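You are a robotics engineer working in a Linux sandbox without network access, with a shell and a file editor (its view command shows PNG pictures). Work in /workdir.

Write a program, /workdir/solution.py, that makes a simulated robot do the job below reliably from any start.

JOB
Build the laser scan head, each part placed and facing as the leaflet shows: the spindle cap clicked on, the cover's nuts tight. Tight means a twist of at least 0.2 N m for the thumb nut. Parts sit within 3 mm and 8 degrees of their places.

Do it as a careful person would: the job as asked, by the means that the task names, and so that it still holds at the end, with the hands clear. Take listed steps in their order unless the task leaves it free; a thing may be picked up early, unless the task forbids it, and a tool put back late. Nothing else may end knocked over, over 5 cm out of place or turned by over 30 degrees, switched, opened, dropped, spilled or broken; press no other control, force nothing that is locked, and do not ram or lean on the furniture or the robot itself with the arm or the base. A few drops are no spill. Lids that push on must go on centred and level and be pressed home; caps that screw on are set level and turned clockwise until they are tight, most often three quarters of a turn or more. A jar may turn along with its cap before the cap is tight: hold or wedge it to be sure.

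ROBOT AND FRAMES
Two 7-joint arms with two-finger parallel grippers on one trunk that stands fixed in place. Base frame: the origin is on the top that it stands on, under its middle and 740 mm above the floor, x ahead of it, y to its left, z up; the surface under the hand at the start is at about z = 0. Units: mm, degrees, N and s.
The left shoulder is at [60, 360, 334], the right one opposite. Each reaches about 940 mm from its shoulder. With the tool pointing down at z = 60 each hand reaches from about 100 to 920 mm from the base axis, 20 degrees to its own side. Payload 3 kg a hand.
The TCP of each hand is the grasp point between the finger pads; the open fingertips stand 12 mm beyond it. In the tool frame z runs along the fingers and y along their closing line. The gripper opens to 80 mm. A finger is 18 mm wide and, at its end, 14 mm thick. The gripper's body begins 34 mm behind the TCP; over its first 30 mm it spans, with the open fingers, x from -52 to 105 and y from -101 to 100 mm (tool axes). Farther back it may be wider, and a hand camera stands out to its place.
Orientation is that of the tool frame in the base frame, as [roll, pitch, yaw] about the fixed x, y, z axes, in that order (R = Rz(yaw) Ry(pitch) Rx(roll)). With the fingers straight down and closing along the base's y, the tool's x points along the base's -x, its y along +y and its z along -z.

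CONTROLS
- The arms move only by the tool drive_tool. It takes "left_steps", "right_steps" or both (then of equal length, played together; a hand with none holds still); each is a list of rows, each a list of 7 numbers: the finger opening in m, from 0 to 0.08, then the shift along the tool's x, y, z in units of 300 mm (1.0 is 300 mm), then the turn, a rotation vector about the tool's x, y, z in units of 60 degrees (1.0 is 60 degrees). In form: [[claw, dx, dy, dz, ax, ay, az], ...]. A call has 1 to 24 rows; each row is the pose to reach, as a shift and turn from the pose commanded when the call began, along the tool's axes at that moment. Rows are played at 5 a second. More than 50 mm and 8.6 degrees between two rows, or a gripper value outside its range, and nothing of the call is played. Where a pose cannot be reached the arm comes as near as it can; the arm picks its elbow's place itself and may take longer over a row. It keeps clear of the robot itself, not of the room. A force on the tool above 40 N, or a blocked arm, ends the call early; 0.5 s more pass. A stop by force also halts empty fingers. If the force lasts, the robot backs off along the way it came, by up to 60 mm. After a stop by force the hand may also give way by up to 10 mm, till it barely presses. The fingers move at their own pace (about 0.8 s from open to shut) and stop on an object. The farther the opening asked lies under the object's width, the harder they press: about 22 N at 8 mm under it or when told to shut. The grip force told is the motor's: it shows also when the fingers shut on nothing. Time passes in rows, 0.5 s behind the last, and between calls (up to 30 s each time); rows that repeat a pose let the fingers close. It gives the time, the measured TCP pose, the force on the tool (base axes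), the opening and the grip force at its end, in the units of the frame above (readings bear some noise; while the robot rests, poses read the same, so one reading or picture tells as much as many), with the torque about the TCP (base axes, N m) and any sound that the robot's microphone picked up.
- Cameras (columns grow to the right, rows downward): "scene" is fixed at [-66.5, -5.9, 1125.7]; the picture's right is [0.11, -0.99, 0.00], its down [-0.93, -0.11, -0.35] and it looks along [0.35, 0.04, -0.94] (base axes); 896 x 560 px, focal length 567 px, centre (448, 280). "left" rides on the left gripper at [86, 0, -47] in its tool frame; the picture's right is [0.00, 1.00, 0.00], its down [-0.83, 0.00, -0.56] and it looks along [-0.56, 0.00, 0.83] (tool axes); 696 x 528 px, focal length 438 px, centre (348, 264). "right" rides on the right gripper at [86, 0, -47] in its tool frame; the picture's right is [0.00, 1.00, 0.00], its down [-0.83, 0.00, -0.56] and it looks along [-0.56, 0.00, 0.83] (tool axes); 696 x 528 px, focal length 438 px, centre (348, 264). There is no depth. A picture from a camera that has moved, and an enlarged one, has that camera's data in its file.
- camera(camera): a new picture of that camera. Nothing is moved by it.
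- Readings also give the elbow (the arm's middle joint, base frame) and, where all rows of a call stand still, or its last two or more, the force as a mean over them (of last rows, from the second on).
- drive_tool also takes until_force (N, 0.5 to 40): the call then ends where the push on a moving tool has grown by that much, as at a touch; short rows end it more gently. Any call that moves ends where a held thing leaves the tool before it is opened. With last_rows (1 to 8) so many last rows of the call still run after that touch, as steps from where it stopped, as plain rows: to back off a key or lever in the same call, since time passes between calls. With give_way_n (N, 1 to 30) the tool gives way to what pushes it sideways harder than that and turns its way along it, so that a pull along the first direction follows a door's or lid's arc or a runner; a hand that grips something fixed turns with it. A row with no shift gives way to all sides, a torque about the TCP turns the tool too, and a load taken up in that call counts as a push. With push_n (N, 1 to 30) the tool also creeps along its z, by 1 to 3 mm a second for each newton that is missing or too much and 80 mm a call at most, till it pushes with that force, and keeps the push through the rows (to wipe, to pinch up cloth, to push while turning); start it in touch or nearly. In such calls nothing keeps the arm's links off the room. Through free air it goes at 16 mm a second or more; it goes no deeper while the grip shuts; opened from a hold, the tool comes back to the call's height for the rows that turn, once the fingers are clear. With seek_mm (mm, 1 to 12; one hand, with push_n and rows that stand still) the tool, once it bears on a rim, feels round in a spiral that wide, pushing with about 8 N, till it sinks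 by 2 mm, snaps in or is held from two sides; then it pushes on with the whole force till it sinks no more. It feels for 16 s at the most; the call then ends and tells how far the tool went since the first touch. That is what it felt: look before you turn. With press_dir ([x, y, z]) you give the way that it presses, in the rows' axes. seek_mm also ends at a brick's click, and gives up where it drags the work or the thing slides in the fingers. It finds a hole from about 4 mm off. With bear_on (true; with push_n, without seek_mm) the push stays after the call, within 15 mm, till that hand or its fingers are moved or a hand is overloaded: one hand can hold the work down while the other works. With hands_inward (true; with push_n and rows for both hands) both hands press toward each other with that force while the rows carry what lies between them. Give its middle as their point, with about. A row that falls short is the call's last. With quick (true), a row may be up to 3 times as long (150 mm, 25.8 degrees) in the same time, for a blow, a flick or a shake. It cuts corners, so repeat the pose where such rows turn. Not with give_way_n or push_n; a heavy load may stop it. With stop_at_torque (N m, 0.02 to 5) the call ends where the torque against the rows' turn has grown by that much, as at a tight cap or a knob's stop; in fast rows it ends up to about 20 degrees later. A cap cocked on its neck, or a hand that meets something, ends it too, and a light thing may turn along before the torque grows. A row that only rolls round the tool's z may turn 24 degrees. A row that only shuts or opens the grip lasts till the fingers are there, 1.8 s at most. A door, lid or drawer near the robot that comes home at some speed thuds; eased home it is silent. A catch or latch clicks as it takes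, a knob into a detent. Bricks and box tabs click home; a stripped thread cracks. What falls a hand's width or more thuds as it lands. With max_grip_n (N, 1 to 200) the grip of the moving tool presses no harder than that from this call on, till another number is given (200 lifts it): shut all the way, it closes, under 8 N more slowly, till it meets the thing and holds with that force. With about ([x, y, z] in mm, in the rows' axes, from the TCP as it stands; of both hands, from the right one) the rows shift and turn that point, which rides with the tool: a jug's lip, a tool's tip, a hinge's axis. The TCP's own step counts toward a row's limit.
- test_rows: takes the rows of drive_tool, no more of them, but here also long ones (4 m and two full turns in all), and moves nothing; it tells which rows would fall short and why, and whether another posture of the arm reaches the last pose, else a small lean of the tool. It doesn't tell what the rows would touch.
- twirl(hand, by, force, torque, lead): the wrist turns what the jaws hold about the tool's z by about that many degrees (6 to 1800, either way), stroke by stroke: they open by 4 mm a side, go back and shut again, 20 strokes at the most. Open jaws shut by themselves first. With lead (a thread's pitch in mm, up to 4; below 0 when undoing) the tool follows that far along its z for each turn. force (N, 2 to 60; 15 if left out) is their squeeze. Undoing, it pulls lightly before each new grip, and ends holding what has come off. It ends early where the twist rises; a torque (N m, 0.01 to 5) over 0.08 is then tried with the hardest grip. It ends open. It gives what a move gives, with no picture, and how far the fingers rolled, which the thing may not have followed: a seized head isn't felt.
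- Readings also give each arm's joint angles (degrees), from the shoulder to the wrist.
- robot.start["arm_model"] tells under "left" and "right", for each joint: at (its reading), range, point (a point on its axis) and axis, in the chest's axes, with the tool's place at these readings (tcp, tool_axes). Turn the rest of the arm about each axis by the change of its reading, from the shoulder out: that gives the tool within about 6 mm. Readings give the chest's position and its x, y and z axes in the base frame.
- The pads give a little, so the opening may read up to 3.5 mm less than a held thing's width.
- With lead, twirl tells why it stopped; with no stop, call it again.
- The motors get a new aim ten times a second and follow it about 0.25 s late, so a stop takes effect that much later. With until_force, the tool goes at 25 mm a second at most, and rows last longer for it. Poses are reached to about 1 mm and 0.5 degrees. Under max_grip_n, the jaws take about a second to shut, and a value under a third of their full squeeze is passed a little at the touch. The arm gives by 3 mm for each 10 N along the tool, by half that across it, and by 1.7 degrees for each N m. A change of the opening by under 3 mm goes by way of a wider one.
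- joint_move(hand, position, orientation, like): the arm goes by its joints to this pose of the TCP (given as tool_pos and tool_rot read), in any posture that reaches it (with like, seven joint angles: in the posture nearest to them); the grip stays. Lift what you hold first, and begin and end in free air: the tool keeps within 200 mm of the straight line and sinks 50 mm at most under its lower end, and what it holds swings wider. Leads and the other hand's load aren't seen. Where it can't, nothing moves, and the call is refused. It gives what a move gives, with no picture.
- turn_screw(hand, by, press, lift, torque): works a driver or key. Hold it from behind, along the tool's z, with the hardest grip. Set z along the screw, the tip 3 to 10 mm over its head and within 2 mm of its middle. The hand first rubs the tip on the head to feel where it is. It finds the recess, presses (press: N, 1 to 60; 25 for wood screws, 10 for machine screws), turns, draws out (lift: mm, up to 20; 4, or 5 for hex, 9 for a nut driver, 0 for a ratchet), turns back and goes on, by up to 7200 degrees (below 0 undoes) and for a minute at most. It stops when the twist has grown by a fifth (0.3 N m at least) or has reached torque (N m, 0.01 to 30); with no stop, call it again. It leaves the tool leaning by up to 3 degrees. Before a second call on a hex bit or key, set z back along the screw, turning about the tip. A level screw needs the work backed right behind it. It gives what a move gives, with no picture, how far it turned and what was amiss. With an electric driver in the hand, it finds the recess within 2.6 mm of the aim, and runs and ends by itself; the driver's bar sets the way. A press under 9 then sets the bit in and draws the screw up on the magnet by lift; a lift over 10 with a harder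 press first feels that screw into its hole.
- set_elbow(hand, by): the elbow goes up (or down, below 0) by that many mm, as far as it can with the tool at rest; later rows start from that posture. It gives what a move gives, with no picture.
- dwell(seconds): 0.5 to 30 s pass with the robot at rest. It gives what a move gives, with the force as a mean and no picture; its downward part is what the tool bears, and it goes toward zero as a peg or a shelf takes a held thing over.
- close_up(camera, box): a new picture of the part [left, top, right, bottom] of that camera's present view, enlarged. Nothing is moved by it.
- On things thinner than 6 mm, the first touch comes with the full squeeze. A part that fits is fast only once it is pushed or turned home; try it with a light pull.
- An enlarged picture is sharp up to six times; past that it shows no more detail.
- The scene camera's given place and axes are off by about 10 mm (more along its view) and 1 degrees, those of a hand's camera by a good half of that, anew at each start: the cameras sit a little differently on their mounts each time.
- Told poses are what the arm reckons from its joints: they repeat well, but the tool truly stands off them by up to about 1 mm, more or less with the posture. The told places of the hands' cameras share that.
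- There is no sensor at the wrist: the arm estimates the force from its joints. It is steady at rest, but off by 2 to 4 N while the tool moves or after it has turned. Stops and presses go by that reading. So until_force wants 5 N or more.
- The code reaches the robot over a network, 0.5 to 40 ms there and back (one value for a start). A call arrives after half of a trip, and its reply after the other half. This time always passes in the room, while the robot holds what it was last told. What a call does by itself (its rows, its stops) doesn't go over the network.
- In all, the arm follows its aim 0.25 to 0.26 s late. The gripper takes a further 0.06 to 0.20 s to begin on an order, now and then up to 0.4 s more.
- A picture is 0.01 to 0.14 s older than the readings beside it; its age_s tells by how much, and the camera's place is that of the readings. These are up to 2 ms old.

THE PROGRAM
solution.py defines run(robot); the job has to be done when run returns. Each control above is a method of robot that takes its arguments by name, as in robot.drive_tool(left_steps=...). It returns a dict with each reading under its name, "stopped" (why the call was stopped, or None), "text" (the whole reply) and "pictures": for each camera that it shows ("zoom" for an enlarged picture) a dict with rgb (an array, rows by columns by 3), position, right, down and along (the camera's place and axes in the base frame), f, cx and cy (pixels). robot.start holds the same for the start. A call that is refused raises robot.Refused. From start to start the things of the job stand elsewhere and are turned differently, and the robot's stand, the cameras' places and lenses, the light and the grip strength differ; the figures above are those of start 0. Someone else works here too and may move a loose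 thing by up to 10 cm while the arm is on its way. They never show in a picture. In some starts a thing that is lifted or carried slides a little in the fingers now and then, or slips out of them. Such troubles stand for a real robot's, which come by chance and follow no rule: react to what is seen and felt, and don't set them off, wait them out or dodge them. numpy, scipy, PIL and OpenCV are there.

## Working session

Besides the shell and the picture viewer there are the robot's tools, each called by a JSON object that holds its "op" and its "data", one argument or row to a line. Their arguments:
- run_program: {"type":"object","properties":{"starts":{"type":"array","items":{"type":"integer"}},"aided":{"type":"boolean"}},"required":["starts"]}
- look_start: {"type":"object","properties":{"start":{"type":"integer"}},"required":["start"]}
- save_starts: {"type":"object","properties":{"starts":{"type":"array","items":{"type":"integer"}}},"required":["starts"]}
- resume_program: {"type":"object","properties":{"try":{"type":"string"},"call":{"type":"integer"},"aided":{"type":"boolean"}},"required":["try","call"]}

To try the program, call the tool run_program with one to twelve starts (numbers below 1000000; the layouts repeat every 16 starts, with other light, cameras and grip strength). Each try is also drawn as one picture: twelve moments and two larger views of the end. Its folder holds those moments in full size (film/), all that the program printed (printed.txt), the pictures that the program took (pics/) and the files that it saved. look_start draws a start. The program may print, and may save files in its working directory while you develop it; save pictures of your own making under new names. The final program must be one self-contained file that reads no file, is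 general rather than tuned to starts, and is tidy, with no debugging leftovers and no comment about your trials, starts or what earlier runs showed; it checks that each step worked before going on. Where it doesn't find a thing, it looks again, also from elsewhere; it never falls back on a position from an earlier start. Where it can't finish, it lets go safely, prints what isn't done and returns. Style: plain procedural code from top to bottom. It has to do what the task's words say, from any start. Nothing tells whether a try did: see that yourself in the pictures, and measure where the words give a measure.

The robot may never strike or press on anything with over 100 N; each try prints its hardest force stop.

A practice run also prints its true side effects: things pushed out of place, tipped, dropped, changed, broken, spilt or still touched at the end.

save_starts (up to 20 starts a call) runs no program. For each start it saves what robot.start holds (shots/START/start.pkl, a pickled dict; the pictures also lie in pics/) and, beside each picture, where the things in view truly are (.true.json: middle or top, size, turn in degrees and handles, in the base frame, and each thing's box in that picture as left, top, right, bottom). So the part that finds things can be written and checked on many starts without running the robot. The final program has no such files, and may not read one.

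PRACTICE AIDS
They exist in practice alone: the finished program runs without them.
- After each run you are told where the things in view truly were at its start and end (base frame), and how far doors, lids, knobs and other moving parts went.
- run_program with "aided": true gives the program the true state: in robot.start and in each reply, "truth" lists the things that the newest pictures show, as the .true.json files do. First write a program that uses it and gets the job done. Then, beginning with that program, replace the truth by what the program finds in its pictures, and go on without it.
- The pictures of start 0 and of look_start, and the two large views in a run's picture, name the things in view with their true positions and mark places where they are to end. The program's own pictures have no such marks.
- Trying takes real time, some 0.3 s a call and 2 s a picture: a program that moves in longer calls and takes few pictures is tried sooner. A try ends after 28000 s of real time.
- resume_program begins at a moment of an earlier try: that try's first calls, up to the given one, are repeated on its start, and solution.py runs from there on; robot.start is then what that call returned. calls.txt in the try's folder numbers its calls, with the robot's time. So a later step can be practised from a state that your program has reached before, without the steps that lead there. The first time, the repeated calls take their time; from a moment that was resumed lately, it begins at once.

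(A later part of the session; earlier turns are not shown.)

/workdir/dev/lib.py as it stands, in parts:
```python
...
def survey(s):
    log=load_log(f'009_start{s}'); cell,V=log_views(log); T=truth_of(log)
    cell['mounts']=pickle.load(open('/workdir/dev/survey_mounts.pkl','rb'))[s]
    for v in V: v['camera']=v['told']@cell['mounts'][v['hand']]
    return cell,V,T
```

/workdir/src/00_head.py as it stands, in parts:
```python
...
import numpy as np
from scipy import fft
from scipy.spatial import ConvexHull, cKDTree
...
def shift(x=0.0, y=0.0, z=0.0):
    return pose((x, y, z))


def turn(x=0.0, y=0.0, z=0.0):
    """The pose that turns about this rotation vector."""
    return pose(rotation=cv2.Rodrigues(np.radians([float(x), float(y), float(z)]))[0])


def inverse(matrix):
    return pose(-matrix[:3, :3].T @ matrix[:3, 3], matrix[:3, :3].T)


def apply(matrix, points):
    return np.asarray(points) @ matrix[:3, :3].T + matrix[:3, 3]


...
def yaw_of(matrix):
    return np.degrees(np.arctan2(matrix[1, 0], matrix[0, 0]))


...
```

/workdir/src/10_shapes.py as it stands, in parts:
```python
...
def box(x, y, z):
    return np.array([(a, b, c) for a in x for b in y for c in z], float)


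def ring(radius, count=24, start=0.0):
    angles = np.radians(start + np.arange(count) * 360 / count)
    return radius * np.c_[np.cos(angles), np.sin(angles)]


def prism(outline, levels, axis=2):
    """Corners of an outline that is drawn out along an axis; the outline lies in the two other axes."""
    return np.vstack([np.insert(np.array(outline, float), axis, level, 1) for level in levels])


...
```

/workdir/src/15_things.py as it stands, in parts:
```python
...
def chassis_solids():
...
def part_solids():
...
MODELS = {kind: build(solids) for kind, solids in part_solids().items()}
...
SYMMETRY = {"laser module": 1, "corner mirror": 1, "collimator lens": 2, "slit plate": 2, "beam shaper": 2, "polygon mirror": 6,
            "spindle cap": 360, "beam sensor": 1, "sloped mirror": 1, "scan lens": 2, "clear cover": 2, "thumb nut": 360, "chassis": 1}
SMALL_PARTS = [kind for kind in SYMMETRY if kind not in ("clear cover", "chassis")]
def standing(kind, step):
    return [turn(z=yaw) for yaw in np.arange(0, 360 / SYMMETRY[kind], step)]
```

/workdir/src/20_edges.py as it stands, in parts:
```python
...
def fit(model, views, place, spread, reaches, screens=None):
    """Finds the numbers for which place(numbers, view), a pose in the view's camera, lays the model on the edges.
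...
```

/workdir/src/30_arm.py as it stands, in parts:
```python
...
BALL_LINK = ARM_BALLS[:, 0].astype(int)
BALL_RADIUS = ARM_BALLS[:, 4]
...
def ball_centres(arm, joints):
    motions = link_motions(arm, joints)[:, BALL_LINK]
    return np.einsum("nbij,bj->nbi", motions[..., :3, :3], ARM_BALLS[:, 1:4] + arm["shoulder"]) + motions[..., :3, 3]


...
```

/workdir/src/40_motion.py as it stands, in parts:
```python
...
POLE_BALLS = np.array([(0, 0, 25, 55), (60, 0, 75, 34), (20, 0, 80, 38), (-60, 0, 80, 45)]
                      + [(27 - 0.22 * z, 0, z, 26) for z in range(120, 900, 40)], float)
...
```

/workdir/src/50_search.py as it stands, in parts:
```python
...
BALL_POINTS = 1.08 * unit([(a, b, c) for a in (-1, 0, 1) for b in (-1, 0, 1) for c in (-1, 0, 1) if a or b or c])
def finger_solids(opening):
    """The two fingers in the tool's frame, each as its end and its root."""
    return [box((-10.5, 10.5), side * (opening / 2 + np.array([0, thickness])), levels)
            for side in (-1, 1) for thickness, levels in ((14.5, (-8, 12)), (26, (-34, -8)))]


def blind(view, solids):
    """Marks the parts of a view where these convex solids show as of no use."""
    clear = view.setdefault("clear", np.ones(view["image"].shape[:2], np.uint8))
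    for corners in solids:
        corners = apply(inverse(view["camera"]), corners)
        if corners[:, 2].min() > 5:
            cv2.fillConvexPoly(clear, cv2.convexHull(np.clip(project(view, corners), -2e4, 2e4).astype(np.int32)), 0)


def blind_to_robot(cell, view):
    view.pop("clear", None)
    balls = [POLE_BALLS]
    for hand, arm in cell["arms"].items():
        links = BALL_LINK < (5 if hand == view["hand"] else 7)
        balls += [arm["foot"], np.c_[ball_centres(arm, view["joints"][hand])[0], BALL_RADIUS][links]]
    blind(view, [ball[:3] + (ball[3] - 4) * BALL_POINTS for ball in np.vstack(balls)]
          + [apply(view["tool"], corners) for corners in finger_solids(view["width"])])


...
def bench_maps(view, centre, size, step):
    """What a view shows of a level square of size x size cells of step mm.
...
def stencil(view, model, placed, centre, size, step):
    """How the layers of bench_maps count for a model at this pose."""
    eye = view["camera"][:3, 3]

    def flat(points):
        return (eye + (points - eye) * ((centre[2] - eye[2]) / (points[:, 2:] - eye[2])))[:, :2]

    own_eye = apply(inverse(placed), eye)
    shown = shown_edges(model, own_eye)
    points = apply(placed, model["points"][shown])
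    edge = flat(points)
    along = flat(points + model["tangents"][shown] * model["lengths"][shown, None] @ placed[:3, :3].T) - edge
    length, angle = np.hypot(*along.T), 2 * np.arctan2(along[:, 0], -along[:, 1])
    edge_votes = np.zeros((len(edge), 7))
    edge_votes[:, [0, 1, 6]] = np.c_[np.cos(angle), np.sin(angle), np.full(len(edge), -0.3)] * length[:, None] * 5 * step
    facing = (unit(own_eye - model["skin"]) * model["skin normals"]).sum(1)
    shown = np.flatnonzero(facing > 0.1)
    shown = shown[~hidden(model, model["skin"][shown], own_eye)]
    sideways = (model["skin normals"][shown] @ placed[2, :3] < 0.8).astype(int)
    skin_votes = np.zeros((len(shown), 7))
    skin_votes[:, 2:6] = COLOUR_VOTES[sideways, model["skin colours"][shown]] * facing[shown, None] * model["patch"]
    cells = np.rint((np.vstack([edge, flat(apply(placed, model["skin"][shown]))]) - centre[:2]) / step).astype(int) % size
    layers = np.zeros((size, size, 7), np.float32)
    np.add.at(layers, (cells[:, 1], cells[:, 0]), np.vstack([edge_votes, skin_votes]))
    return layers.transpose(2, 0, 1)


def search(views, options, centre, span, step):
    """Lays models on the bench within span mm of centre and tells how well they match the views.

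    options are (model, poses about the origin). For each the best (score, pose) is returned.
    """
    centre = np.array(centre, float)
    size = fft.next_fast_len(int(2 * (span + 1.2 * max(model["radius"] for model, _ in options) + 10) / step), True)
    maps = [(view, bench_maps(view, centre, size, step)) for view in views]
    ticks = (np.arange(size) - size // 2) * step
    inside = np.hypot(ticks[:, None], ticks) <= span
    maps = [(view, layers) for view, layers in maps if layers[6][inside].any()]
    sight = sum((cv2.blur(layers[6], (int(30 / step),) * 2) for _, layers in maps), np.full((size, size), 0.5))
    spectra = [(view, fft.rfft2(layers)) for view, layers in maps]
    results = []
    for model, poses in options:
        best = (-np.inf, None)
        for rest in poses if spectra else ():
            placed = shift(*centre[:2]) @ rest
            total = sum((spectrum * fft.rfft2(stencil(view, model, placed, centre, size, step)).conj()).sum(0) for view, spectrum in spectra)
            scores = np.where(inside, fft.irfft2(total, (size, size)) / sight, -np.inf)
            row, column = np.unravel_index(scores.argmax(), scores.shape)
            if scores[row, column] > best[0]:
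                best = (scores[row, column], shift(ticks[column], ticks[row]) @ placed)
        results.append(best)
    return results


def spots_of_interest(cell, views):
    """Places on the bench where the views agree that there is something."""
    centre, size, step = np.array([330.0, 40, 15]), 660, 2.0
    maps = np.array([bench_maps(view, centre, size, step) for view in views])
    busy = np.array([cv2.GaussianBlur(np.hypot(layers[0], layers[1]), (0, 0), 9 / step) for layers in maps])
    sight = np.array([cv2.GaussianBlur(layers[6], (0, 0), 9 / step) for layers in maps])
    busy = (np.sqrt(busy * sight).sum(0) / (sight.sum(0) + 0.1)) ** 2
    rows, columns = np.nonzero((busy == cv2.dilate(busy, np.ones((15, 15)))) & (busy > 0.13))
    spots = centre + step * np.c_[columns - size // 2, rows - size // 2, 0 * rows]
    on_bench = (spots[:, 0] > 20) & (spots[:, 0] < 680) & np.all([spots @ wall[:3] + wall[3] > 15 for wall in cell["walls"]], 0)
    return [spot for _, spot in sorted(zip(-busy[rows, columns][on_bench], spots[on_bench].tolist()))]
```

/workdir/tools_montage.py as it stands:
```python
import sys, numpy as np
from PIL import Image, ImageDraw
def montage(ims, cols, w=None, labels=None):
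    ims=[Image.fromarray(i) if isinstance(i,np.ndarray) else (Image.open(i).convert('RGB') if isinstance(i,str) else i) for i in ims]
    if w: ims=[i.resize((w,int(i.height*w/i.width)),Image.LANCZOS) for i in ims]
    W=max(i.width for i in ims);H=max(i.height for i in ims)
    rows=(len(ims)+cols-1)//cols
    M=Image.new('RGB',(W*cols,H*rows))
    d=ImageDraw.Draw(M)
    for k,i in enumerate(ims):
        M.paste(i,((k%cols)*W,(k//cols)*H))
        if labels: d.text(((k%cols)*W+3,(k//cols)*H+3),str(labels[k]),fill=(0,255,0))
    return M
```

View /workdir/view/a.png

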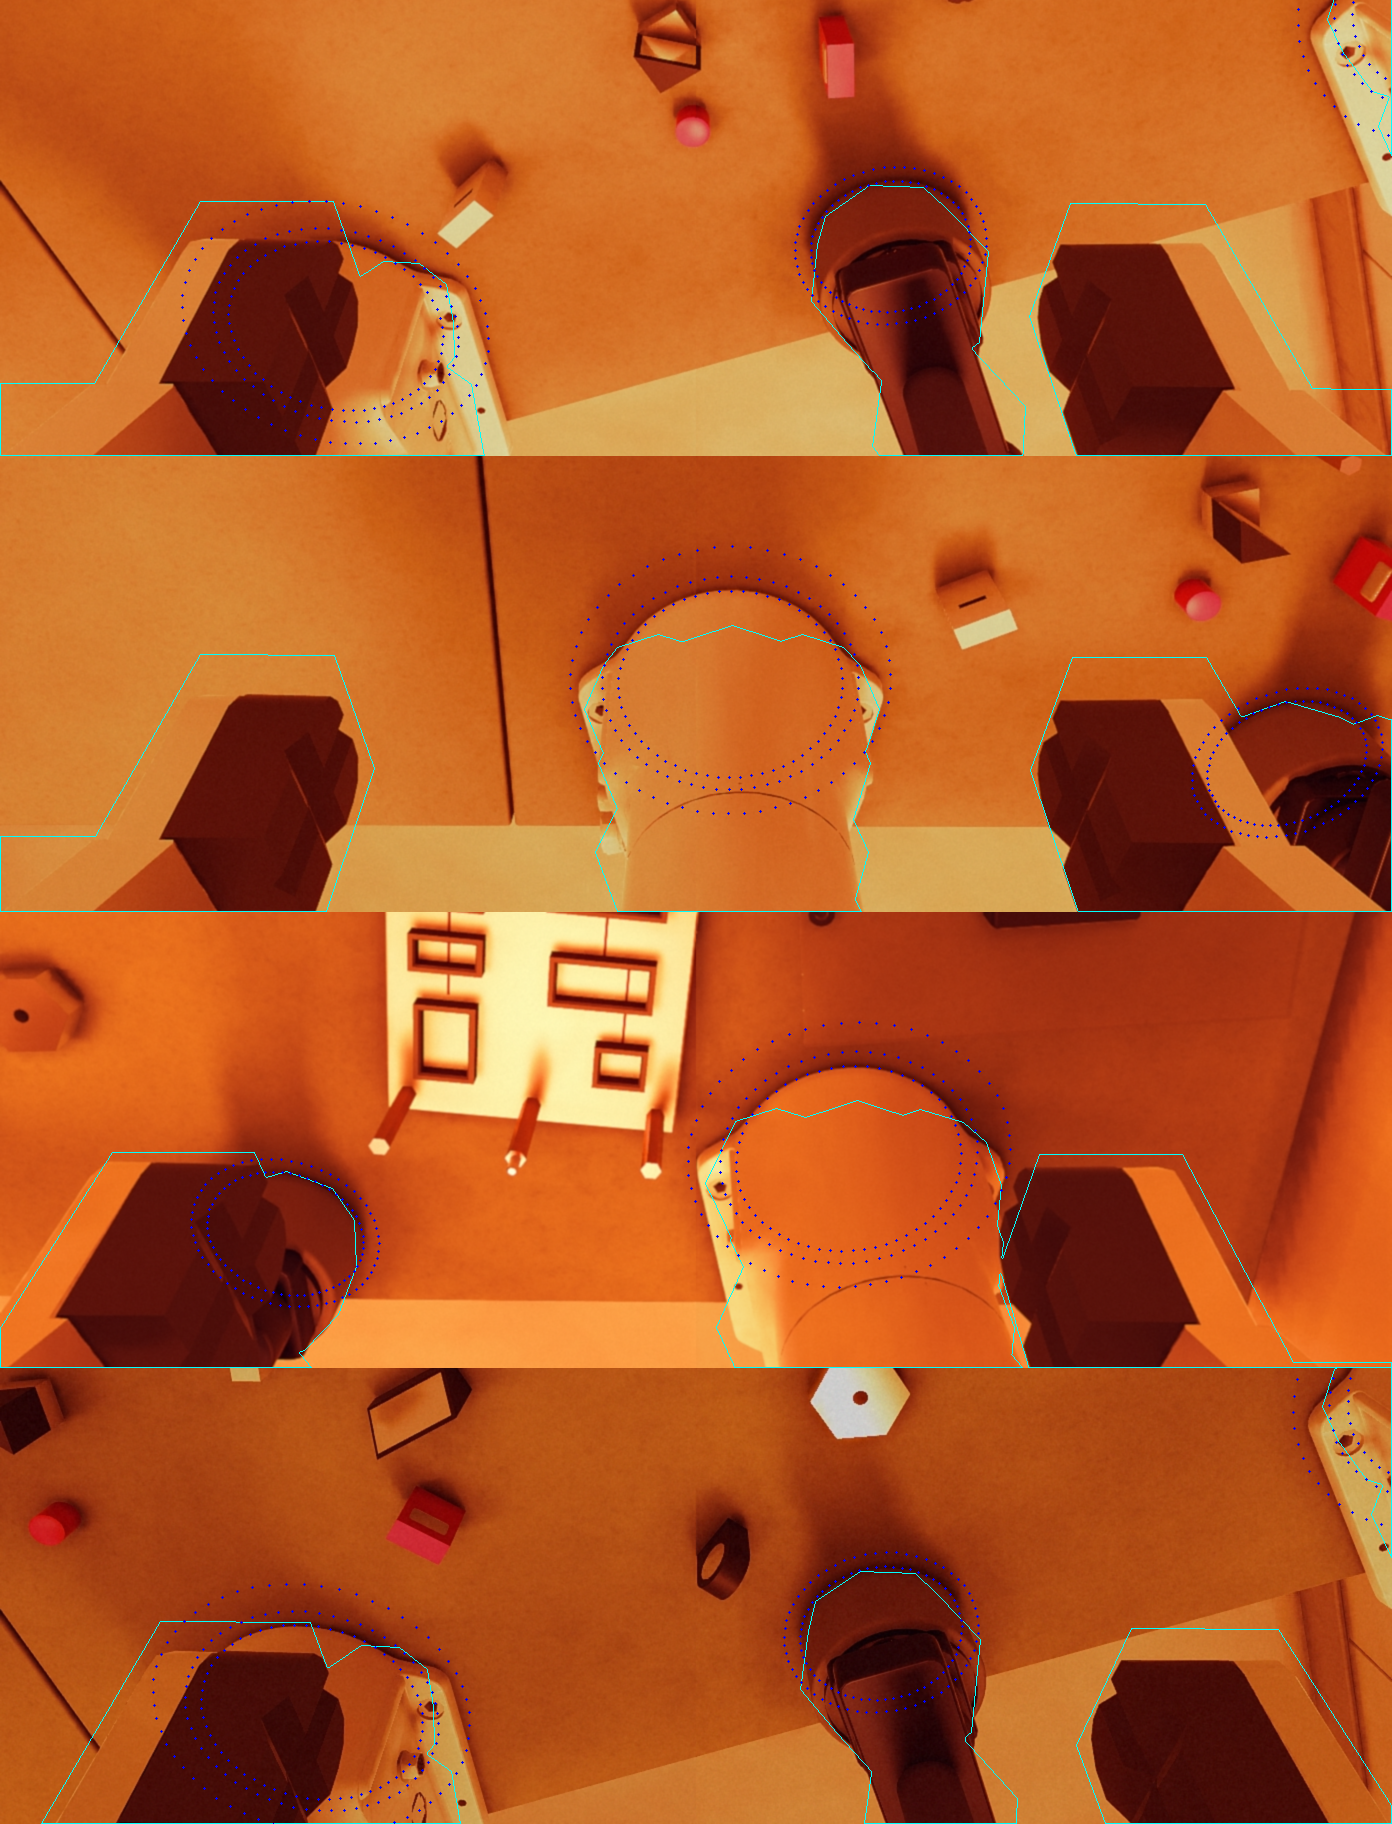

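```bash
cd /workdir && python - <<'EOF'
s=open('/workdir/src/50_search.py').read()
s=s.replace('''    balls = [POLE_BALLS]
    for hand, arm in cell["arms"].items():
        links = BALL_LINK < (5 if hand == view["hand"] else 7)
        balls += [arm["foot"], np.c_[ball_centres(arm, view["joints"][hand])[0], BALL_RADIUS][links]]
    blind(view, [ball[:3] + (ball[3] - 4) * BALL_POINTS for ball in np.vstack(balls)]
          + [apply(view["tool"], corners) for corners in finger_solids(view["width"])])
''','''    balls = [POLE_BALLS[1:]]
    for hand, arm in cell["arms"].items():
        links = BALL_LINK < (5 if hand == view["hand"] else 7)
        balls.append(np.c_[ball_centres(arm, view["joints"][hand])[0], BALL_RADIUS][links])
    blind(view, [ball[:3] + ball[3] * BALL_POINTS for ball in np.vstack(balls)] + stand_solids(cell)
          + [apply(view["tool"], corners) for corners in finger_solids(view["width"])])
''')
s=s.replace('''def blind(view, solids):''','''def stand_solids(cell):
    """The feet of the arms and of the camera pole."""
    foot = np.vstack([prism(ring(76), (0, 15)), prism(ring(62), (140,)), box((-155, 12), (-99, 99), (0, 15))])
    return [foot + (*arm["shoulder"][:2], 0) for arm in cell["arms"].values()] + [prism(ring(56), (0, 52))]


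def blind(view, solids):''')
s=s.replace('''    sight = sum((cv2.blur(layers[6], (int(30 / step),) * 2) for _, layers in maps), np.full((size, size), 0.5))
''','''    sight = sum((cv2.dilate(layers[6], np.ones((int(24 / step),) * 2)) for _, layers in maps), np.zeros((size, size)))
    inside &= sum(layers[6] for _, layers in maps) > 0
    sight = np.maximum(sight, 1)
''')
s=s.replace('''    busy = np.array([cv2.GaussianBlur(np.hypot(layers[0], layers[1]), (0, 0), 9 / step) for layers in maps])
    sight = np.array([cv2.GaussianBlur(layers[6], (0, 0), 9 / step) for layers in maps])
    busy = (np.sqrt(busy * sight).sum(0) / (sight.sum(0) + 0.1)) ** 2
    rows, columns = np.nonzero((busy == cv2.dilate(busy, np.ones((15, 15)))) & (busy > 0.13))
''','''    spread = ndimage.gaussian_filter(np.array([np.hypot(maps[:, 0], maps[:, 1]), maps[:, 0], maps[:, 1], maps[:, 6]]), 13 / step, axes=(2, 3))
    busy, sight = np.maximum(spread[0] - np.hypot(spread[1], spread[2]), 0), spread[3]
    busy = (np.sqrt(busy * sight).sum(0) / (sight.sum(0) + 0.1)) ** 2
    rows, columns = np.nonzero((busy == cv2.dilate(busy, np.ones((15, 15)))) & (busy > 0.05))
''')
s=s.replace('''return [spot for _, spot in sorted(zip(-busy[rows, columns][on_bench], spots[on_bench].tolist()))]''','''return spots[on_bench][np.argsort(-busy[rows, columns][on_bench])], np.sort(busy[rows, columns][on_bench])[::-1]''')
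open('/workdir/src/50_search.py','w').write(s)
EOF
sed -i 's/^from scipy import fft$/from scipy import fft, ndimage/' src/00_head.py
cat > dev/t_find.py <<'EOF'
exec(open('/workdir/dev/lib.py').read())
cv2.setNumThreads(1)
def grow(c,m): return (c[:,None]+m*box((-1,1),(-1,1),(-1,.5))).reshape(-1,3)
for s in map(int,sys.argv[1:]):
    cell,V,T=survey(s); D=dict(T); t0=time.time()
    cell['walls']=[np.array([0,1,0,530.]),np.array([-1,0,0,750.])]
    for v in V:
        blind_to_robot(cell,v)
        blind(v,[apply(D['chassis'],grow(c,3)) for c,_ in chassis_solids()]+[apply(D['leaflet'],grow(MODELS['leaflet']['corners'],4))]+[apply(D['clear cover'],grow(c,2)) for c,_ in part_solids()['clear cover']])
    spots,bus=spots_of_interest(cell,V); t1=time.time()
    print('start',s,len(spots),'spots',round(t1-t0,1))
    for k,P in T:
        if k in SMALL_PARTS:
            d=np.linalg.norm(np.array(spots)[:,:2]-P[:2,3],axis=1)
            if d.min()>18 or bus[d.argmin()]<.1: print('  far/weak spot',k,d.min(),bus[d.argmin()])
    good=[]
    for sp,b in zip(spots,bus):
        r=search(V,[(MODELS[k],standing(k,15)) for k in SMALL_PARTS],sp,28,1.5)
        o=np.argsort([-a for a,_ in r]); P=r[o[0]][1]
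        if P is None: continue
        k,Q=min(T,key=lambda t:np.linalg.norm(t[1][:2,3]-P[:2,3])); d=np.linalg.norm(Q[:2,3]-P[:2,3]); sym=360/SYMMETRY.get(k,1); dy=(yaw_of(P)-yaw_of(Q)+sym/2)%sym-sym/2
        if k==SMALL_PARTS[o[0]] and d<5 and abs(dy)<15: good.append(f'{k[:7]}={r[o[0]][0]:.0f}/{r[o[1]][0]:.0f}')
        elif r[o[0]][0]>200 or d<30: print('  ',np.round(sp[:2]),round(b,2),'BAD' if d<30 else '---',f'{k:16s} d={d:.1f} dy={dy:.0f}',' '.join(f'{SMALL_PARTS[i][:7]}={r[i][0]:.0f}' for i in o[:3]))
    print('  ',' '.join(sorted(good)),'time',round(time.time()-t1,1))
EOF
export OMP_NUM_THREADS=1 OPENBLAS_NUM_THREADS=1; python dev/t_find.py 0 1 2 3 4 5 > /tmp/a.txt & python dev/t_find.py 7 9 11 12 13 14 > /tmp/b.txt; wait; cat /tmp/a.txt /tmp/b.txt
```

```text
start 0 52 spots 1.3
  far/weak spot slit plate 20.518284528683193 0.4503787
  far/weak spot scan lens 31.304951684997057 0.5098019
  far/weak spot sloped mirror 25.612496949731394 0.49675086
   [494. 214.] 0.34 BAD scan lens        d=8.6 dy=-6 scan le=711 slit pl=149 beam se=-2
   [74.  4.] 0.07 --- slit plate       d=135.9 dy=-1 corner =309 laser m=209 collima=209
   beam se=862/169 beam sh=1352/317 beam sh=1385/351 collima=1217/385 corner =1169/177 laser m=2095/698 polygon=1153/100 scan le=1303/276 slit pl=725/121 slit pl=733/129 sloped =1224/262 sloped =1375/222 spindle=998/-57 thumb n=1038/344 thumb n=1094/295 time 22.3
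start 1 48 spots 1.2
  far/weak spot scan lens 34.0147027033899 0.3859896
  far/weak spot sloped mirror 26.1725046566048 0.4741868
   [264. 278.] 0.47 BAD scan lens        d=8.9 dy=-7 scan le=604 slit pl=401 sloped =389
   [288. 344.] 0.39 BAD scan lens        d=6.5 dy=-7 scan le=900 sloped =610 slit pl=369
   [64. 30.] 0.34 BAD sloped mirror    d=9.7 dy=6 sloped =445 slit pl=48 beam se=33
   [ 298. -360.] 0.17 BAD clear cover      d=25.4 dy=78 slit pl=-144 corner =-148 beam se=-165
   [ 294. -438.] 0.08 BAD clear cover      d=20.3 dy=-87 slit pl=-148 beam se=-174 spindle=-236
   beam se=701/97 beam sh=1158/119 beam sh=1189/168 collima=1381/410 corner =1519/337 laser m=1299/637 laser m=1387/568 polygon=1594/78 slit pl=1057/153 sloped =1757/192 spindle=612/-113 thumb n=1094/515 thumb n=1212/508 time 21.2
start 2 33 spots 1.2
  far/weak spot laser module 19.549325756796392 0.49737096
  far/weak spot slit plate 19.026297590440446 0.3211228
  far/weak spot scan lens 27.202941017470888 0.28577042
  far/weak spot sloped mirror 23.53720459187964 0.38260633
   [546. 256.] 0.4 BAD corner mirror    d=5.3 dy=2 corner =1230 thumb n=170 collima=158
   [ 326. -382.] 0.11 BAD clear cover      d=19.4 dy=74 beam se=-176 slit pl=-197 spindle=-223
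   [ 266. -350.] 0.09 BAD clear cover      d=23.7 dy=-61 beam se=-160 slit pl=-190 spindle=-209
   [430. 698.] 0.09 --- laser module     d=283.4 dy=142 beam se=248 slit pl=165 corner =-3
   beam se=385/-46 beam sh=2121/366 collima=981/344 laser m=1107/517 polygon=1290/-27 polygon=1306/-37 scan le=1633/455 scan le=1637/465 slit pl=1016/69 slit pl=940/17 sloped =1000/312 sloped =1155/367 spindle=942/-142 thumb n=819/353 thumb n=938/370 time 16.2
start 3 42 spots 1.2
  far/weak spot slit plate 20.615528128088304 0.40607062
  far/weak spot beam shaper 19.697715603592208 0.38710326
  far/weak spot scan lens 32.64965543462902 0.41664186
  far/weak spot sloped mirror 23.0 0.4758216
   [374. 370.] 0.42 BAD scan lens        d=5.2 dy=6 scan le=789 slit pl=382 sloped =258
   [412. 424.] 0.25 BAD scan lens        d=6.4 dy=6 scan le=1033 slit pl=695 sloped =287
   [ 336. -466.] 0.07 BAD clear cover      d=25.5 dy=-71 beam se=-203 spindle=-228 slit pl=-239
   beam se=729/205 beam sh=1555/355 collima=1216/344 collima=1252/349 corner =1033/394 laser m=1629/676 polygon=1208/10 slit pl=763/85 sloped =1456/-8 sloped =1664/-30 spindle=783/-217 thumb n=922/213 thumb n=977/240 time 19.8
start 4 33 spots 1.2
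  far/weak spot scan lens 28.635642126552707 0.322622
  far/weak spot sloped mirror 25.96150997149434 0.32024708
   [404. 244.] 0.37 BAD scan lens        d=10.8 dy=0 scan le=909 slit pl=29 sloped =-15
   [ 370. -482.] 0.16 BAD clear cover      d=28.7 dy=72 beam se=-157 slit pl=-194 spindle=-221
   [ 304. -486.] 0.05 BAD clear cover      d=29.4 dy=87 beam se=-167 slit pl=-195 spindle=-226
   beam se=673/160 beam sh=1364/250 beam sh=1445/231 collima=1124/341 collima=1168/352 corner =1511/316 laser m=1866/416 laser m=1906/482 polygon=1111/54 scan le=1810/271 slit pl=889/193 sloped =1169/214 sloped =867/215 spindle=1028/-271 thumb n=1008/181 thumb n=1076/143 time 17.8
start 5 32 spots 1.3
  far/weak spot corner mirror 18.24828759089466 0.45427427
  far/weak spot scan lens 33.83784863137726 0.3930031
  far/weak spot sloped mirror 25.495097567963924 0.41635782
   [374. 246.] 0.39 BAD scan lens        d=6.8 dy=2 scan le=1278 sloped =136 slit pl=121
   [ 232. -384.] 0.08 BAD clear cover      d=24.6 dy=47 beam se=-145 corner =-175 slit pl=-183
   beam se=917/320 beam sh=1170/406 beam sh=1189/375 collima=935/452 corner =936/367 laser m=2603/922 polygon=1418/-16 slit pl=887/277 slit pl=904/276 sloped =1498/106 sloped =1623/18 spindle=963/-241 thumb n=1028/277 thumb n=1102/273 time 15.4
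start 7 37 spots 1.3
  far/weak spot scan lens 36.40054944640259 0.46124834
  far/weak spot sloped mirror 22.561028345356956 0.40825886
   [416.   0.] 0.46 BAD scan lens        d=8.9 dy=-1 scan le=1039 slit pl=525 sloped =253
   [ 270. -364.] 0.11 BAD clear cover      d=28.4 dy=-39 beam se=-154 slit pl=-178 spindle=-205
   [ 312. -422.] 0.11 BAD clear cover      d=25.1 dy=66 beam se=-167 slit pl=-193 spindle=-205
   [ 38. 478.] 0.07 --- corner mirror    d=289.1 dy=31 slit pl=291 corner =158 collima=24
   [ 588. -234.] 0.05 --- polygon mirror   d=171.2 dy=26 corner =254 beam se=-119 slit pl=-146
   beam se=968/177 beam sh=1571/447 collima=1096/424 collima=1144/438 corner =1387/233 laser m=2439/675 laser m=2440/688 polygon=1529/59 slit pl=1075/361 slit pl=1075/384 sloped =1813/431 sloped =1854/477 spindle=1021/-190 thumb n=1004/104 thumb n=1086/343 time 17.9
start 9 53 spots 1.2
  far/weak spot scan lens 27.65863337187866 0.4440455
  far/weak spot sloped mirror 28.178005607210743 0.51075184
   [182. 568.] 0.32 BAD sloped mirror    d=6.1 dy=-7 sloped =621 beam se=32 slit pl=-57
   [540. 142.] 0.31 BAD beam shaper      d=8.1 dy=-3 beam sh=802 spindle=179 scan le=-58
   [554. 354.] 0.22 BAD scan lens        d=6.0 dy=-8 scan le=1134 slit pl=339 beam se=64
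   [ 300. -260.] 0.18 BAD clear cover      d=24.8 dy=87 collima=-4 sloped =-80 slit pl=-107
   [ 286. -340.] 0.11 BAD clear cover      d=22.7 dy=-78 slit pl=-55 beam se=-82 collima=-118
   beam se=856/175 beam sh=1652/345 collima=1225/482 collima=1228/468 corner =1664/175 laser m=1844/675 polygon=1034/130 scan le=1707/232 slit pl=1151/129 sloped =1184/440 spindle=723/53 thumb n=1049/323 thumb n=883/359 time 24.7
start 11 27 spots 1.1
  far/weak spot scan lens 33.0 0.25670972
  far/weak spot sloped mirror 22.02271554554524 0.41854817
   [382. 312.] 0.26 BAD scan lens        d=6.0 dy=-3 scan le=1486 slit pl=783 sloped =500
   [ 236. -454.] 0.08 BAD clear cover      d=22.6 dy=-55 beam se=-139 slit pl=-167 spindle=-200
   beam se=937/230 beam sh=1570/379 collima=1246/337 collima=1329/337 corner =1354/281 laser m=1817/663 polygon=1248/-38 slit pl=1021/141 sloped =1853/257 sloped =1982/228 spindle=960/-43 thumb n=1179/522 thumb n=1184/403 time 13.6
start 12 35 spots 1.2
  far/weak spot scan lens 33.52610922848042 0.36386895
  far/weak spot sloped mirror 21.587033144922902 0.5036805
   [276. 188.] 0.36 BAD scan lens        d=6.6 dy=-1 scan le=1254 slit pl=712 beam se=320
   [260. 120.] 0.28 BAD scan lens        d=9.1 dy=-1 scan le=1127 slit pl=698 sloped =308
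   [672. 204.] 0.27 --- leaflet          d=217.5 dy=1 beam se=359 polygon=196 slit pl=85
   [ 672. -204.] 0.17 --- leaflet          d=212.7 dy=-179 scan le=385 beam se=235 slit pl=220
   [ 280. -348.] 0.13 BAD clear cover      d=24.1 dy=65 beam se=-118 slit pl=-127 corner =-178
   [ 290. -422.] 0.1 BAD clear cover      d=24.1 dy=50 beam se=-152 slit pl=-186 spindle=-217
   beam se=587/62 beam sh=1765/458 collima=1455/358 corner =1033/255 corner =1172/260 laser m=1898/658 laser m=1923/798 polygon=1221/-42 slit pl=556/157 sloped =1769/117 sloped =1828/2 spindle=1017/-118 thumb n=1023/215 thumb n=1092/349 time 17.4
start 13 29 spots 1.2
  far/weak spot scan lens 31.240998703626616 0.3141738
  far/weak spot sloped mirror 21.0 0.3277943
   [334. 104.] 0.38 BAD scan lens        d=5.0 dy=2 scan le=1528 slit pl=354 sloped =326
   [ 240. -424.] 0.09 BAD clear cover      d=23.3 dy=55 beam se=-163 slit pl=-170 spindle=-184
   [ 244. -500.] 0.05 BAD clear cover      d=25.8 dy=-50 beam se=-169 slit pl=-195 spindle=-199
   beam se=829/172 beam sh=1638/355 beam sh=1638/369 collima=1113/320 corner =912/317 corner =913/360 laser m=2506/825 polygon=755/-82 scan le=1681/361 slit pl=901/102 sloped =1810/31 sloped =1929/-54 spindle=990/-91 thumb n=1043/221 thumb n=1109/231 time 14.4
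start 14 34 spots 1.2
  far/weak spot laser module 24.03021459449088 0.49062154
  far/weak spot scan lens 31.89043743820395 0.26359928
  far/weak spot sloped mirror 21.587033144922902 0.20779032
   [ 576. -436.] 0.44 BAD thumb nut        d=5.0 dy=0 thumb n=1191 corner =516 collima=136
   [420. -78.] 0.4 BAD scan lens        d=5.1 dy=-1 scan le=1599 slit pl=659 sloped =409
   [652. 112.] 0.26 --- polygon mirror   d=187.9 dy=-24 thumb n=442 corner =353 sloped =211
   [428. 698.] 0.13 --- beam sensor      d=331.3 dy=29 beam se=221 slit pl=198 corner =51
   [ 304. -460.] 0.11 BAD clear cover      d=22.5 dy=-52 beam se=-156 slit pl=-170 spindle=-207
   [ 276. -388.] 0.07 BAD clear cover      d=20.4 dy=68 slit pl=-158 beam se=-159 spindle=-185
   beam se=649/294 beam sh=1254/419 beam sh=1278/436 collima=1028/354 corner =1225/243 corner =1228/193 laser m=1650/464 polygon=1163/65 scan le=1318/621 slit pl=1098/360 sloped =1375/28 sloped =1694/-40 spindle=1027/-251 thumb n=912/425 time 16.5
```

```bash
cd /workdir
python - <<'EOF'
s=open('/workdir/src/50_search.py').read()
s=s.replace('''return spots[on_bench][np.argsort(-busy[rows, columns][on_bench])], np.sort(busy[rows, columns][on_bench])[::-1]''','''return spots[on_bench][np.argsort(-busy[rows, columns][on_bench])]''')
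s+='''

def close_in(views, model, placed, step):
    """Repeats a search round the pose that it found, with finer turns."""
    for span, turns in ((16 * step, (-1, 0, 1)), (5 * step, (-0.5, 0, 0.5))):
        angle = np.degrees(3 * step / model["radius"])
        rests = [turn(z=share * angle) @ shift(*-placed[:2, 3]) @ placed for share in turns]
        (score, found), = search(views, [(model, rests)], (*placed[:2, 3], 15), span, step)
        placed = placed if found is None else found
    return score, placed


def right_wall(views):
    """Where the wall on the right meets the bench: the longest straight edge along x out there."""
    centre, size, step = np.array([400.0, -620, 0]), 240, 2.5
    maps = sum(bench_maps(view, centre, size, step) for view in views)
    edge = -maps[0].sum(1) / (maps[6].sum(1) + 40)
    rows = centre[1] + step * (np.arange(size) - size // 2)
    best = np.argmax(np.where(rows < -470, ndimage.uniform_filter1d(edge, 3), -1))
    return rows[best], edge[best]
'''
open('/workdir/src/50_search.py','w').write(s)
EOF
cat > dev/t_big.py <<'EOF'
exec(open('/workdir/dev/lib.py').read())
cv2.setNumThreads(1)
def err(P,Q,sym=360): return f'd={np.linalg.norm(P[:2,3]-Q[:2,3]):.1f} dy={(yaw_of(P)-yaw_of(Q)+sym/2)%sym-sym/2:.1f}'
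for s in map(int,sys.argv[1:]):
    cell,V,T=survey(s); D=dict(T); t0=time.time()
    for v in V: v['camera']=v['told']; blind_to_robot(cell,v)
    out=f'{s} wall {right_wall(V[:2])[0]} {right_wall(V[:2])[1]:.2f}'
    R=[(*search([v],[(MODELS['chassis'],standing('chassis',6))],(300,-45,15),300,4)[0],v) for v in V]
    sc,P,v=max(R,key=lambda r:r[0]); sc2,P=close_in([v],MODELS['chassis'],P,2.5)
    out+=f' | chassis {np.round([r[0]/1000 for r in R])} {sc2:.0f} {err(P,D["chassis"])} t={time.time()-t0:.0f}'; t0=time.time()
    R=[(*search([v],[(MODELS['leaflet'],[turn(z=a) for a in range(-102,-77,4)])],(640,y,15),110,5)[0],v) for v in V for y in (-120,0,120)]
    sc,P,v=max(R,key=lambda r:r[0]); sc2,P=close_in([v],MODELS['leaflet'],P,4)
    out+=f' | leaflet {sc:.0f} {sc2:.0f} {err(P,D["leaflet"])} t={time.time()-t0:.0f}'; t0=time.time()
    for v in V:
        v['camera']=v['told']@cell['mounts'][v['hand']]; blind_to_robot(cell,v)
        blind(v,[apply(D['chassis'],c) for c,_ in chassis_solids()]+[apply(D['leaflet'],MODELS['leaflet']['corners'])])
    (sc,P),=search(V,[(MODELS['clear cover'],standing('clear cover',3))],(300,-390,12),230,2.5); sc2,P=close_in(V,MODELS['clear cover'],P,1.5)
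    out+=f' | cover {sc:.0f} {sc2:.0f} {err(P,D["clear cover"],180)} t={time.time()-t0:.0f}'
    print(out,flush=True)
EOF
export OMP_NUM_THREADS=1 OPENBLAS_NUM_THREADS=1; python dev/t_big.py 0 1 2 3 4 5 > /tmp/a.txt & python dev/t_big.py 7 9 11 12 13 14 > /tmp/b.txt; wait; cat /tmp/a.txt /tmp/b.txt
```

```text
0 wall -585.0 0.69 | chassis [ 9. 51. 23.  2.  1. 48.] 53748 d=7.8 dy=0.6 t=10 | leaflet 14197 12380 d=10.0 dy=-0.7 t=0 | cover 4434 2589 d=1.1 dy=0.0 t=1
1 wall -637.5 0.70 | chassis [45. 54. 21. -6. -2. 36.] 51860 d=6.0 dy=-0.6 t=9 | leaflet 10555 8011 d=32.6 dy=-14.7 t=0 | cover 4169 2556 d=1.1 dy=0.0 t=1
2 wall -645.0 0.59 | chassis [32. 51. 33. -3. -4. 52.] 53589 d=5.8 dy=-0.7 t=9 | leaflet 15793 12523 d=17.0 dy=0.7 t=0 | cover 3746 2513 d=1.1 dy=-0.1 t=1
3 wall -642.5 0.67 | chassis [41. 54. 31. -4. -3. 43.] 55865 d=8.7 dy=0.4 t=9 | leaflet 14658 11937 d=10.6 dy=0.3 t=0 | cover 3573 2543 d=1.4 dy=0.1 t=1
4 wall -637.5 0.67 | chassis [37. 56. 46. -2. -3. 52.] 51980 d=5.1 dy=-0.3 t=9 | leaflet 13470 6842 d=6.4 dy=0.0 t=0 | cover 3435 2856 d=2.9 dy=0.0 t=1
5 wall -540.0 0.76 | chassis [28. 53. 39.  0. 20. 56.] 55740 d=10.3 dy=-0.4 t=9 | leaflet 12275 10331 d=3.6 dy=-2.7 t=0 | cover 3976 2124 d=0.7 dy=-0.1 t=1
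7 wall -647.5 0.62 | chassis [15. 53. 31. -4. -0. 52.] 52302 d=8.9 dy=-0.7 t=10 | leaflet 12657 13263 d=8.1 dy=0.0 t=0 | cover 4332 2505 d=1.1 dy=0.0 t=1
9 wall -535.0 0.78 | chassis [-5. 36. 38. 22. 38. 51.] 58216 d=7.0 dy=-0.6 t=9 | leaflet 14661 4704 d=11.2 dy=-0.7 t=0 | cover 2677 2233 d=0.5 dy=-0.9 t=1
11 wall -645.0 0.63 | chassis [49. 46. 23. -4. -4. 31.] 41183 d=5.7 dy=-0.7 t=9 | leaflet 13119 17005 d=15.3 dy=-0.3 t=0 | cover 3672 2493 d=0.5 dy=-0.1 t=1
12 wall -590.0 0.70 | chassis [39. 54. 24. -1. -5. 37.] 54045 d=7.5 dy=0.4 t=9 | leaflet 17162 14138 d=40.3 dy=1.0 t=0 | cover 3540 2588 d=1.5 dy=-0.1 t=1
13 wall -647.5 0.60 | chassis [36. 60. 11. -4. -5. 43.] 59313 d=5.7 dy=0.0 t=9 | leaflet 11940 7541 d=6.0 dy=6.7 t=0 | cover 3273 2510 d=0.7 dy=-1.1 t=1
14 wall -647.5 0.49 | chassis [24. 57. 37. -2. -5. 54.] 58015 d=4.3 dy=0.3 t=9 | leaflet 14219 12342 d=21.1 dy=-1.3 t=0 | cover 3875 2513 d=4.0 dy=-0.1 t=1
```

```bash
cd /workdir && python - <<'EOF'
s=open('/workdir/src/50_search.py').read()
s=s.replace('''    cells = np.rint((np.vstack([edge, flat(apply(placed, model["skin"][shown]))]) - centre[:2]) / step).astype(int) % size
    layers = np.zeros((size, size, 7), np.float32)
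    np.add.at(layers, (cells[:, 1], cells[:, 0]), np.vstack([edge_votes, skin_votes]))
''','''    points = np.vstack([points, apply(placed, model["skin"][shown])])
    low = points[:, 2] < centre[2] + 45
    cells = np.rint((flat(points[low]) - centre[:2]) / step).astype(int) % size
    layers = np.zeros((size, size, 7), np.float32)
    np.add.at(layers, (cells[:, 1], cells[:, 0]), np.vstack([edge_votes, skin_votes])[low])
''')
open('/workdir/src/50_search.py','w').write(s)
EOF
cat > dev/t_big.py <<'EOF'
exec(open('/workdir/dev/lib.py').read())
cv2.setNumThreads(1)
def err(P,Q,sym=360): return f'd={np.linalg.norm(P[:2,3]-Q[:2,3]):.1f} dy={(yaw_of(P)-yaw_of(Q)+sym/2)%sym-sym/2:.1f}'
for s in map(int,sys.argv[1:]):
    cell,V,T=survey(s); D=dict(T); t0=time.time(); out=f'{s}'
    for v in V: v['camera']=v['told']; blind_to_robot(cell,v); blind(v,[apply(D['chassis'],c) for c,_ in chassis_solids()])
    R=[(*search([v],[(MODELS['leaflet'],[turn(z=a) for a in range(-106,-73,2)])],(640,0,5),230,4)[0],v) for v in V]
    sc,P,v=max(R,key=lambda r:r[0]); sc2,P2=close_in([v],MODELS['leaflet'],P,3)
    out+=f' | leaflet {np.round([r[0]/1000 for r in R])} {sc2:.0f} {err(P,D["leaflet"])} {err(P2,D["leaflet"])}'
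    for v in V: v['camera']=v['told']@cell['mounts'][v['hand']]; blind_to_robot(cell,v); blind(v,[apply(D['chassis'],c) for c,_ in chassis_solids()])
    (sc,P),=search(V,[(MODELS['leaflet'],[turn(z=a) for a in range(-106,-73,2)])],(640,0,5),230,4)
    x,q,sd=fit(MODELS['leaflet'],V,lambda x,v:inverse(v['camera'])@P@shift(x[0],x[1])@turn(z=x[2]),[15,15,3],[20,14,10,6,4])
    out+=f' multi {err(P,D["leaflet"])} fit {err(P@shift(x[0],x[1])@turn(z=x[2]),D["leaflet"])} {q:.2f} t={time.time()-t0:.0f}'
    print(out,flush=True)
EOF
export OMP_NUM_THREADS=1 OPENBLAS_NUM_THREADS=1; python dev/t_big.py 0 1 2 3 4 5 > /tmp/a.txt & python dev/t_big.py 7 9 11 12 13 14 > /tmp/b.txt; wait; cat /tmp/a.txt /tmp/b.txt
```

```text
0 | leaflet [ 9.  2. 10.  3. -1.  0.] 8624 d=13.9 dy=0.0 d=9.8 dy=-1.0 multi d=140.6 dy=2.0 fit d=144.0 dy=0.1 0.56 t=1
1 | leaflet [ 7.  1.  9.  6. -1.  0.] 7659 d=14.0 dy=0.0 d=14.3 dy=-1.0 multi d=30.3 dy=2.0 fit d=24.7 dy=-0.0 0.58 t=1
2 | leaflet [10.  1.  9.  3. -1.  1.] 7705 d=18.2 dy=0.0 d=18.0 dy=0.0 multi d=122.9 dy=0.0 fit d=118.5 dy=-0.2 0.76 t=1
3 | leaflet [ 9.  4.  9.  2. -0.  1.] 7813 d=20.9 dy=-1.0 d=10.3 dy=-1.0 multi d=8.2 dy=-1.0 fit d=10.9 dy=0.6 0.76 t=1
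4 | leaflet [9. 3. 9. 5. 0. 1.] 7838 d=6.4 dy=0.0 d=12.8 dy=0.0 multi d=136.2 dy=2.0 fit d=143.0 dy=-0.7 0.45 t=1
5 | leaflet [ 8.  0. 10.  7.  0. -1.] 8121 d=5.4 dy=-2.0 d=5.4 dy=-2.0 multi d=142.0 dy=0.0 fit d=145.2 dy=-0.3 0.57 t=1
7 | leaflet [ 8.  1. 10.  6. -0.  0.] 8019 d=6.7 dy=0.0 d=4.2 dy=0.0 multi d=138.0 dy=0.0 fit d=143.4 dy=-0.1 0.62 t=1
9 | leaflet [ 7. -1. 10.  7.  2.  1.] 8361 d=8.1 dy=0.0 d=5.1 dy=0.0 multi d=40.0 dy=0.0 fit d=37.6 dy=0.8 0.54 t=1
11 | leaflet [9. 0. 9. 5. 0. 0.] 8267 d=12.2 dy=-1.0 d=15.8 dy=-1.0 multi d=142.1 dy=1.0 fit d=133.3 dy=-0.2 0.52 t=1
12 | leaflet [ 7.  3. 10.  7. -1.  1.] 8463 d=7.3 dy=-1.0 d=7.1 dy=0.0 multi d=103.0 dy=1.0 fit d=99.3 dy=0.5 0.54 t=1
13 | leaflet [10.  1.  9.  2. -1. -1.] 7425 d=9.4 dy=0.0 d=7.1 dy=0.0 multi d=4.1 dy=0.0 fit d=9.8 dy=0.5 0.72 t=1
14 | leaflet [ 7.  4. 10.  3. -1.  2.] 8721 d=14.1 dy=0.0 d=15.7 dy=1.0 multi d=11.7 dy=2.0 fit d=8.6 dy=2.5 0.70 t=1
```

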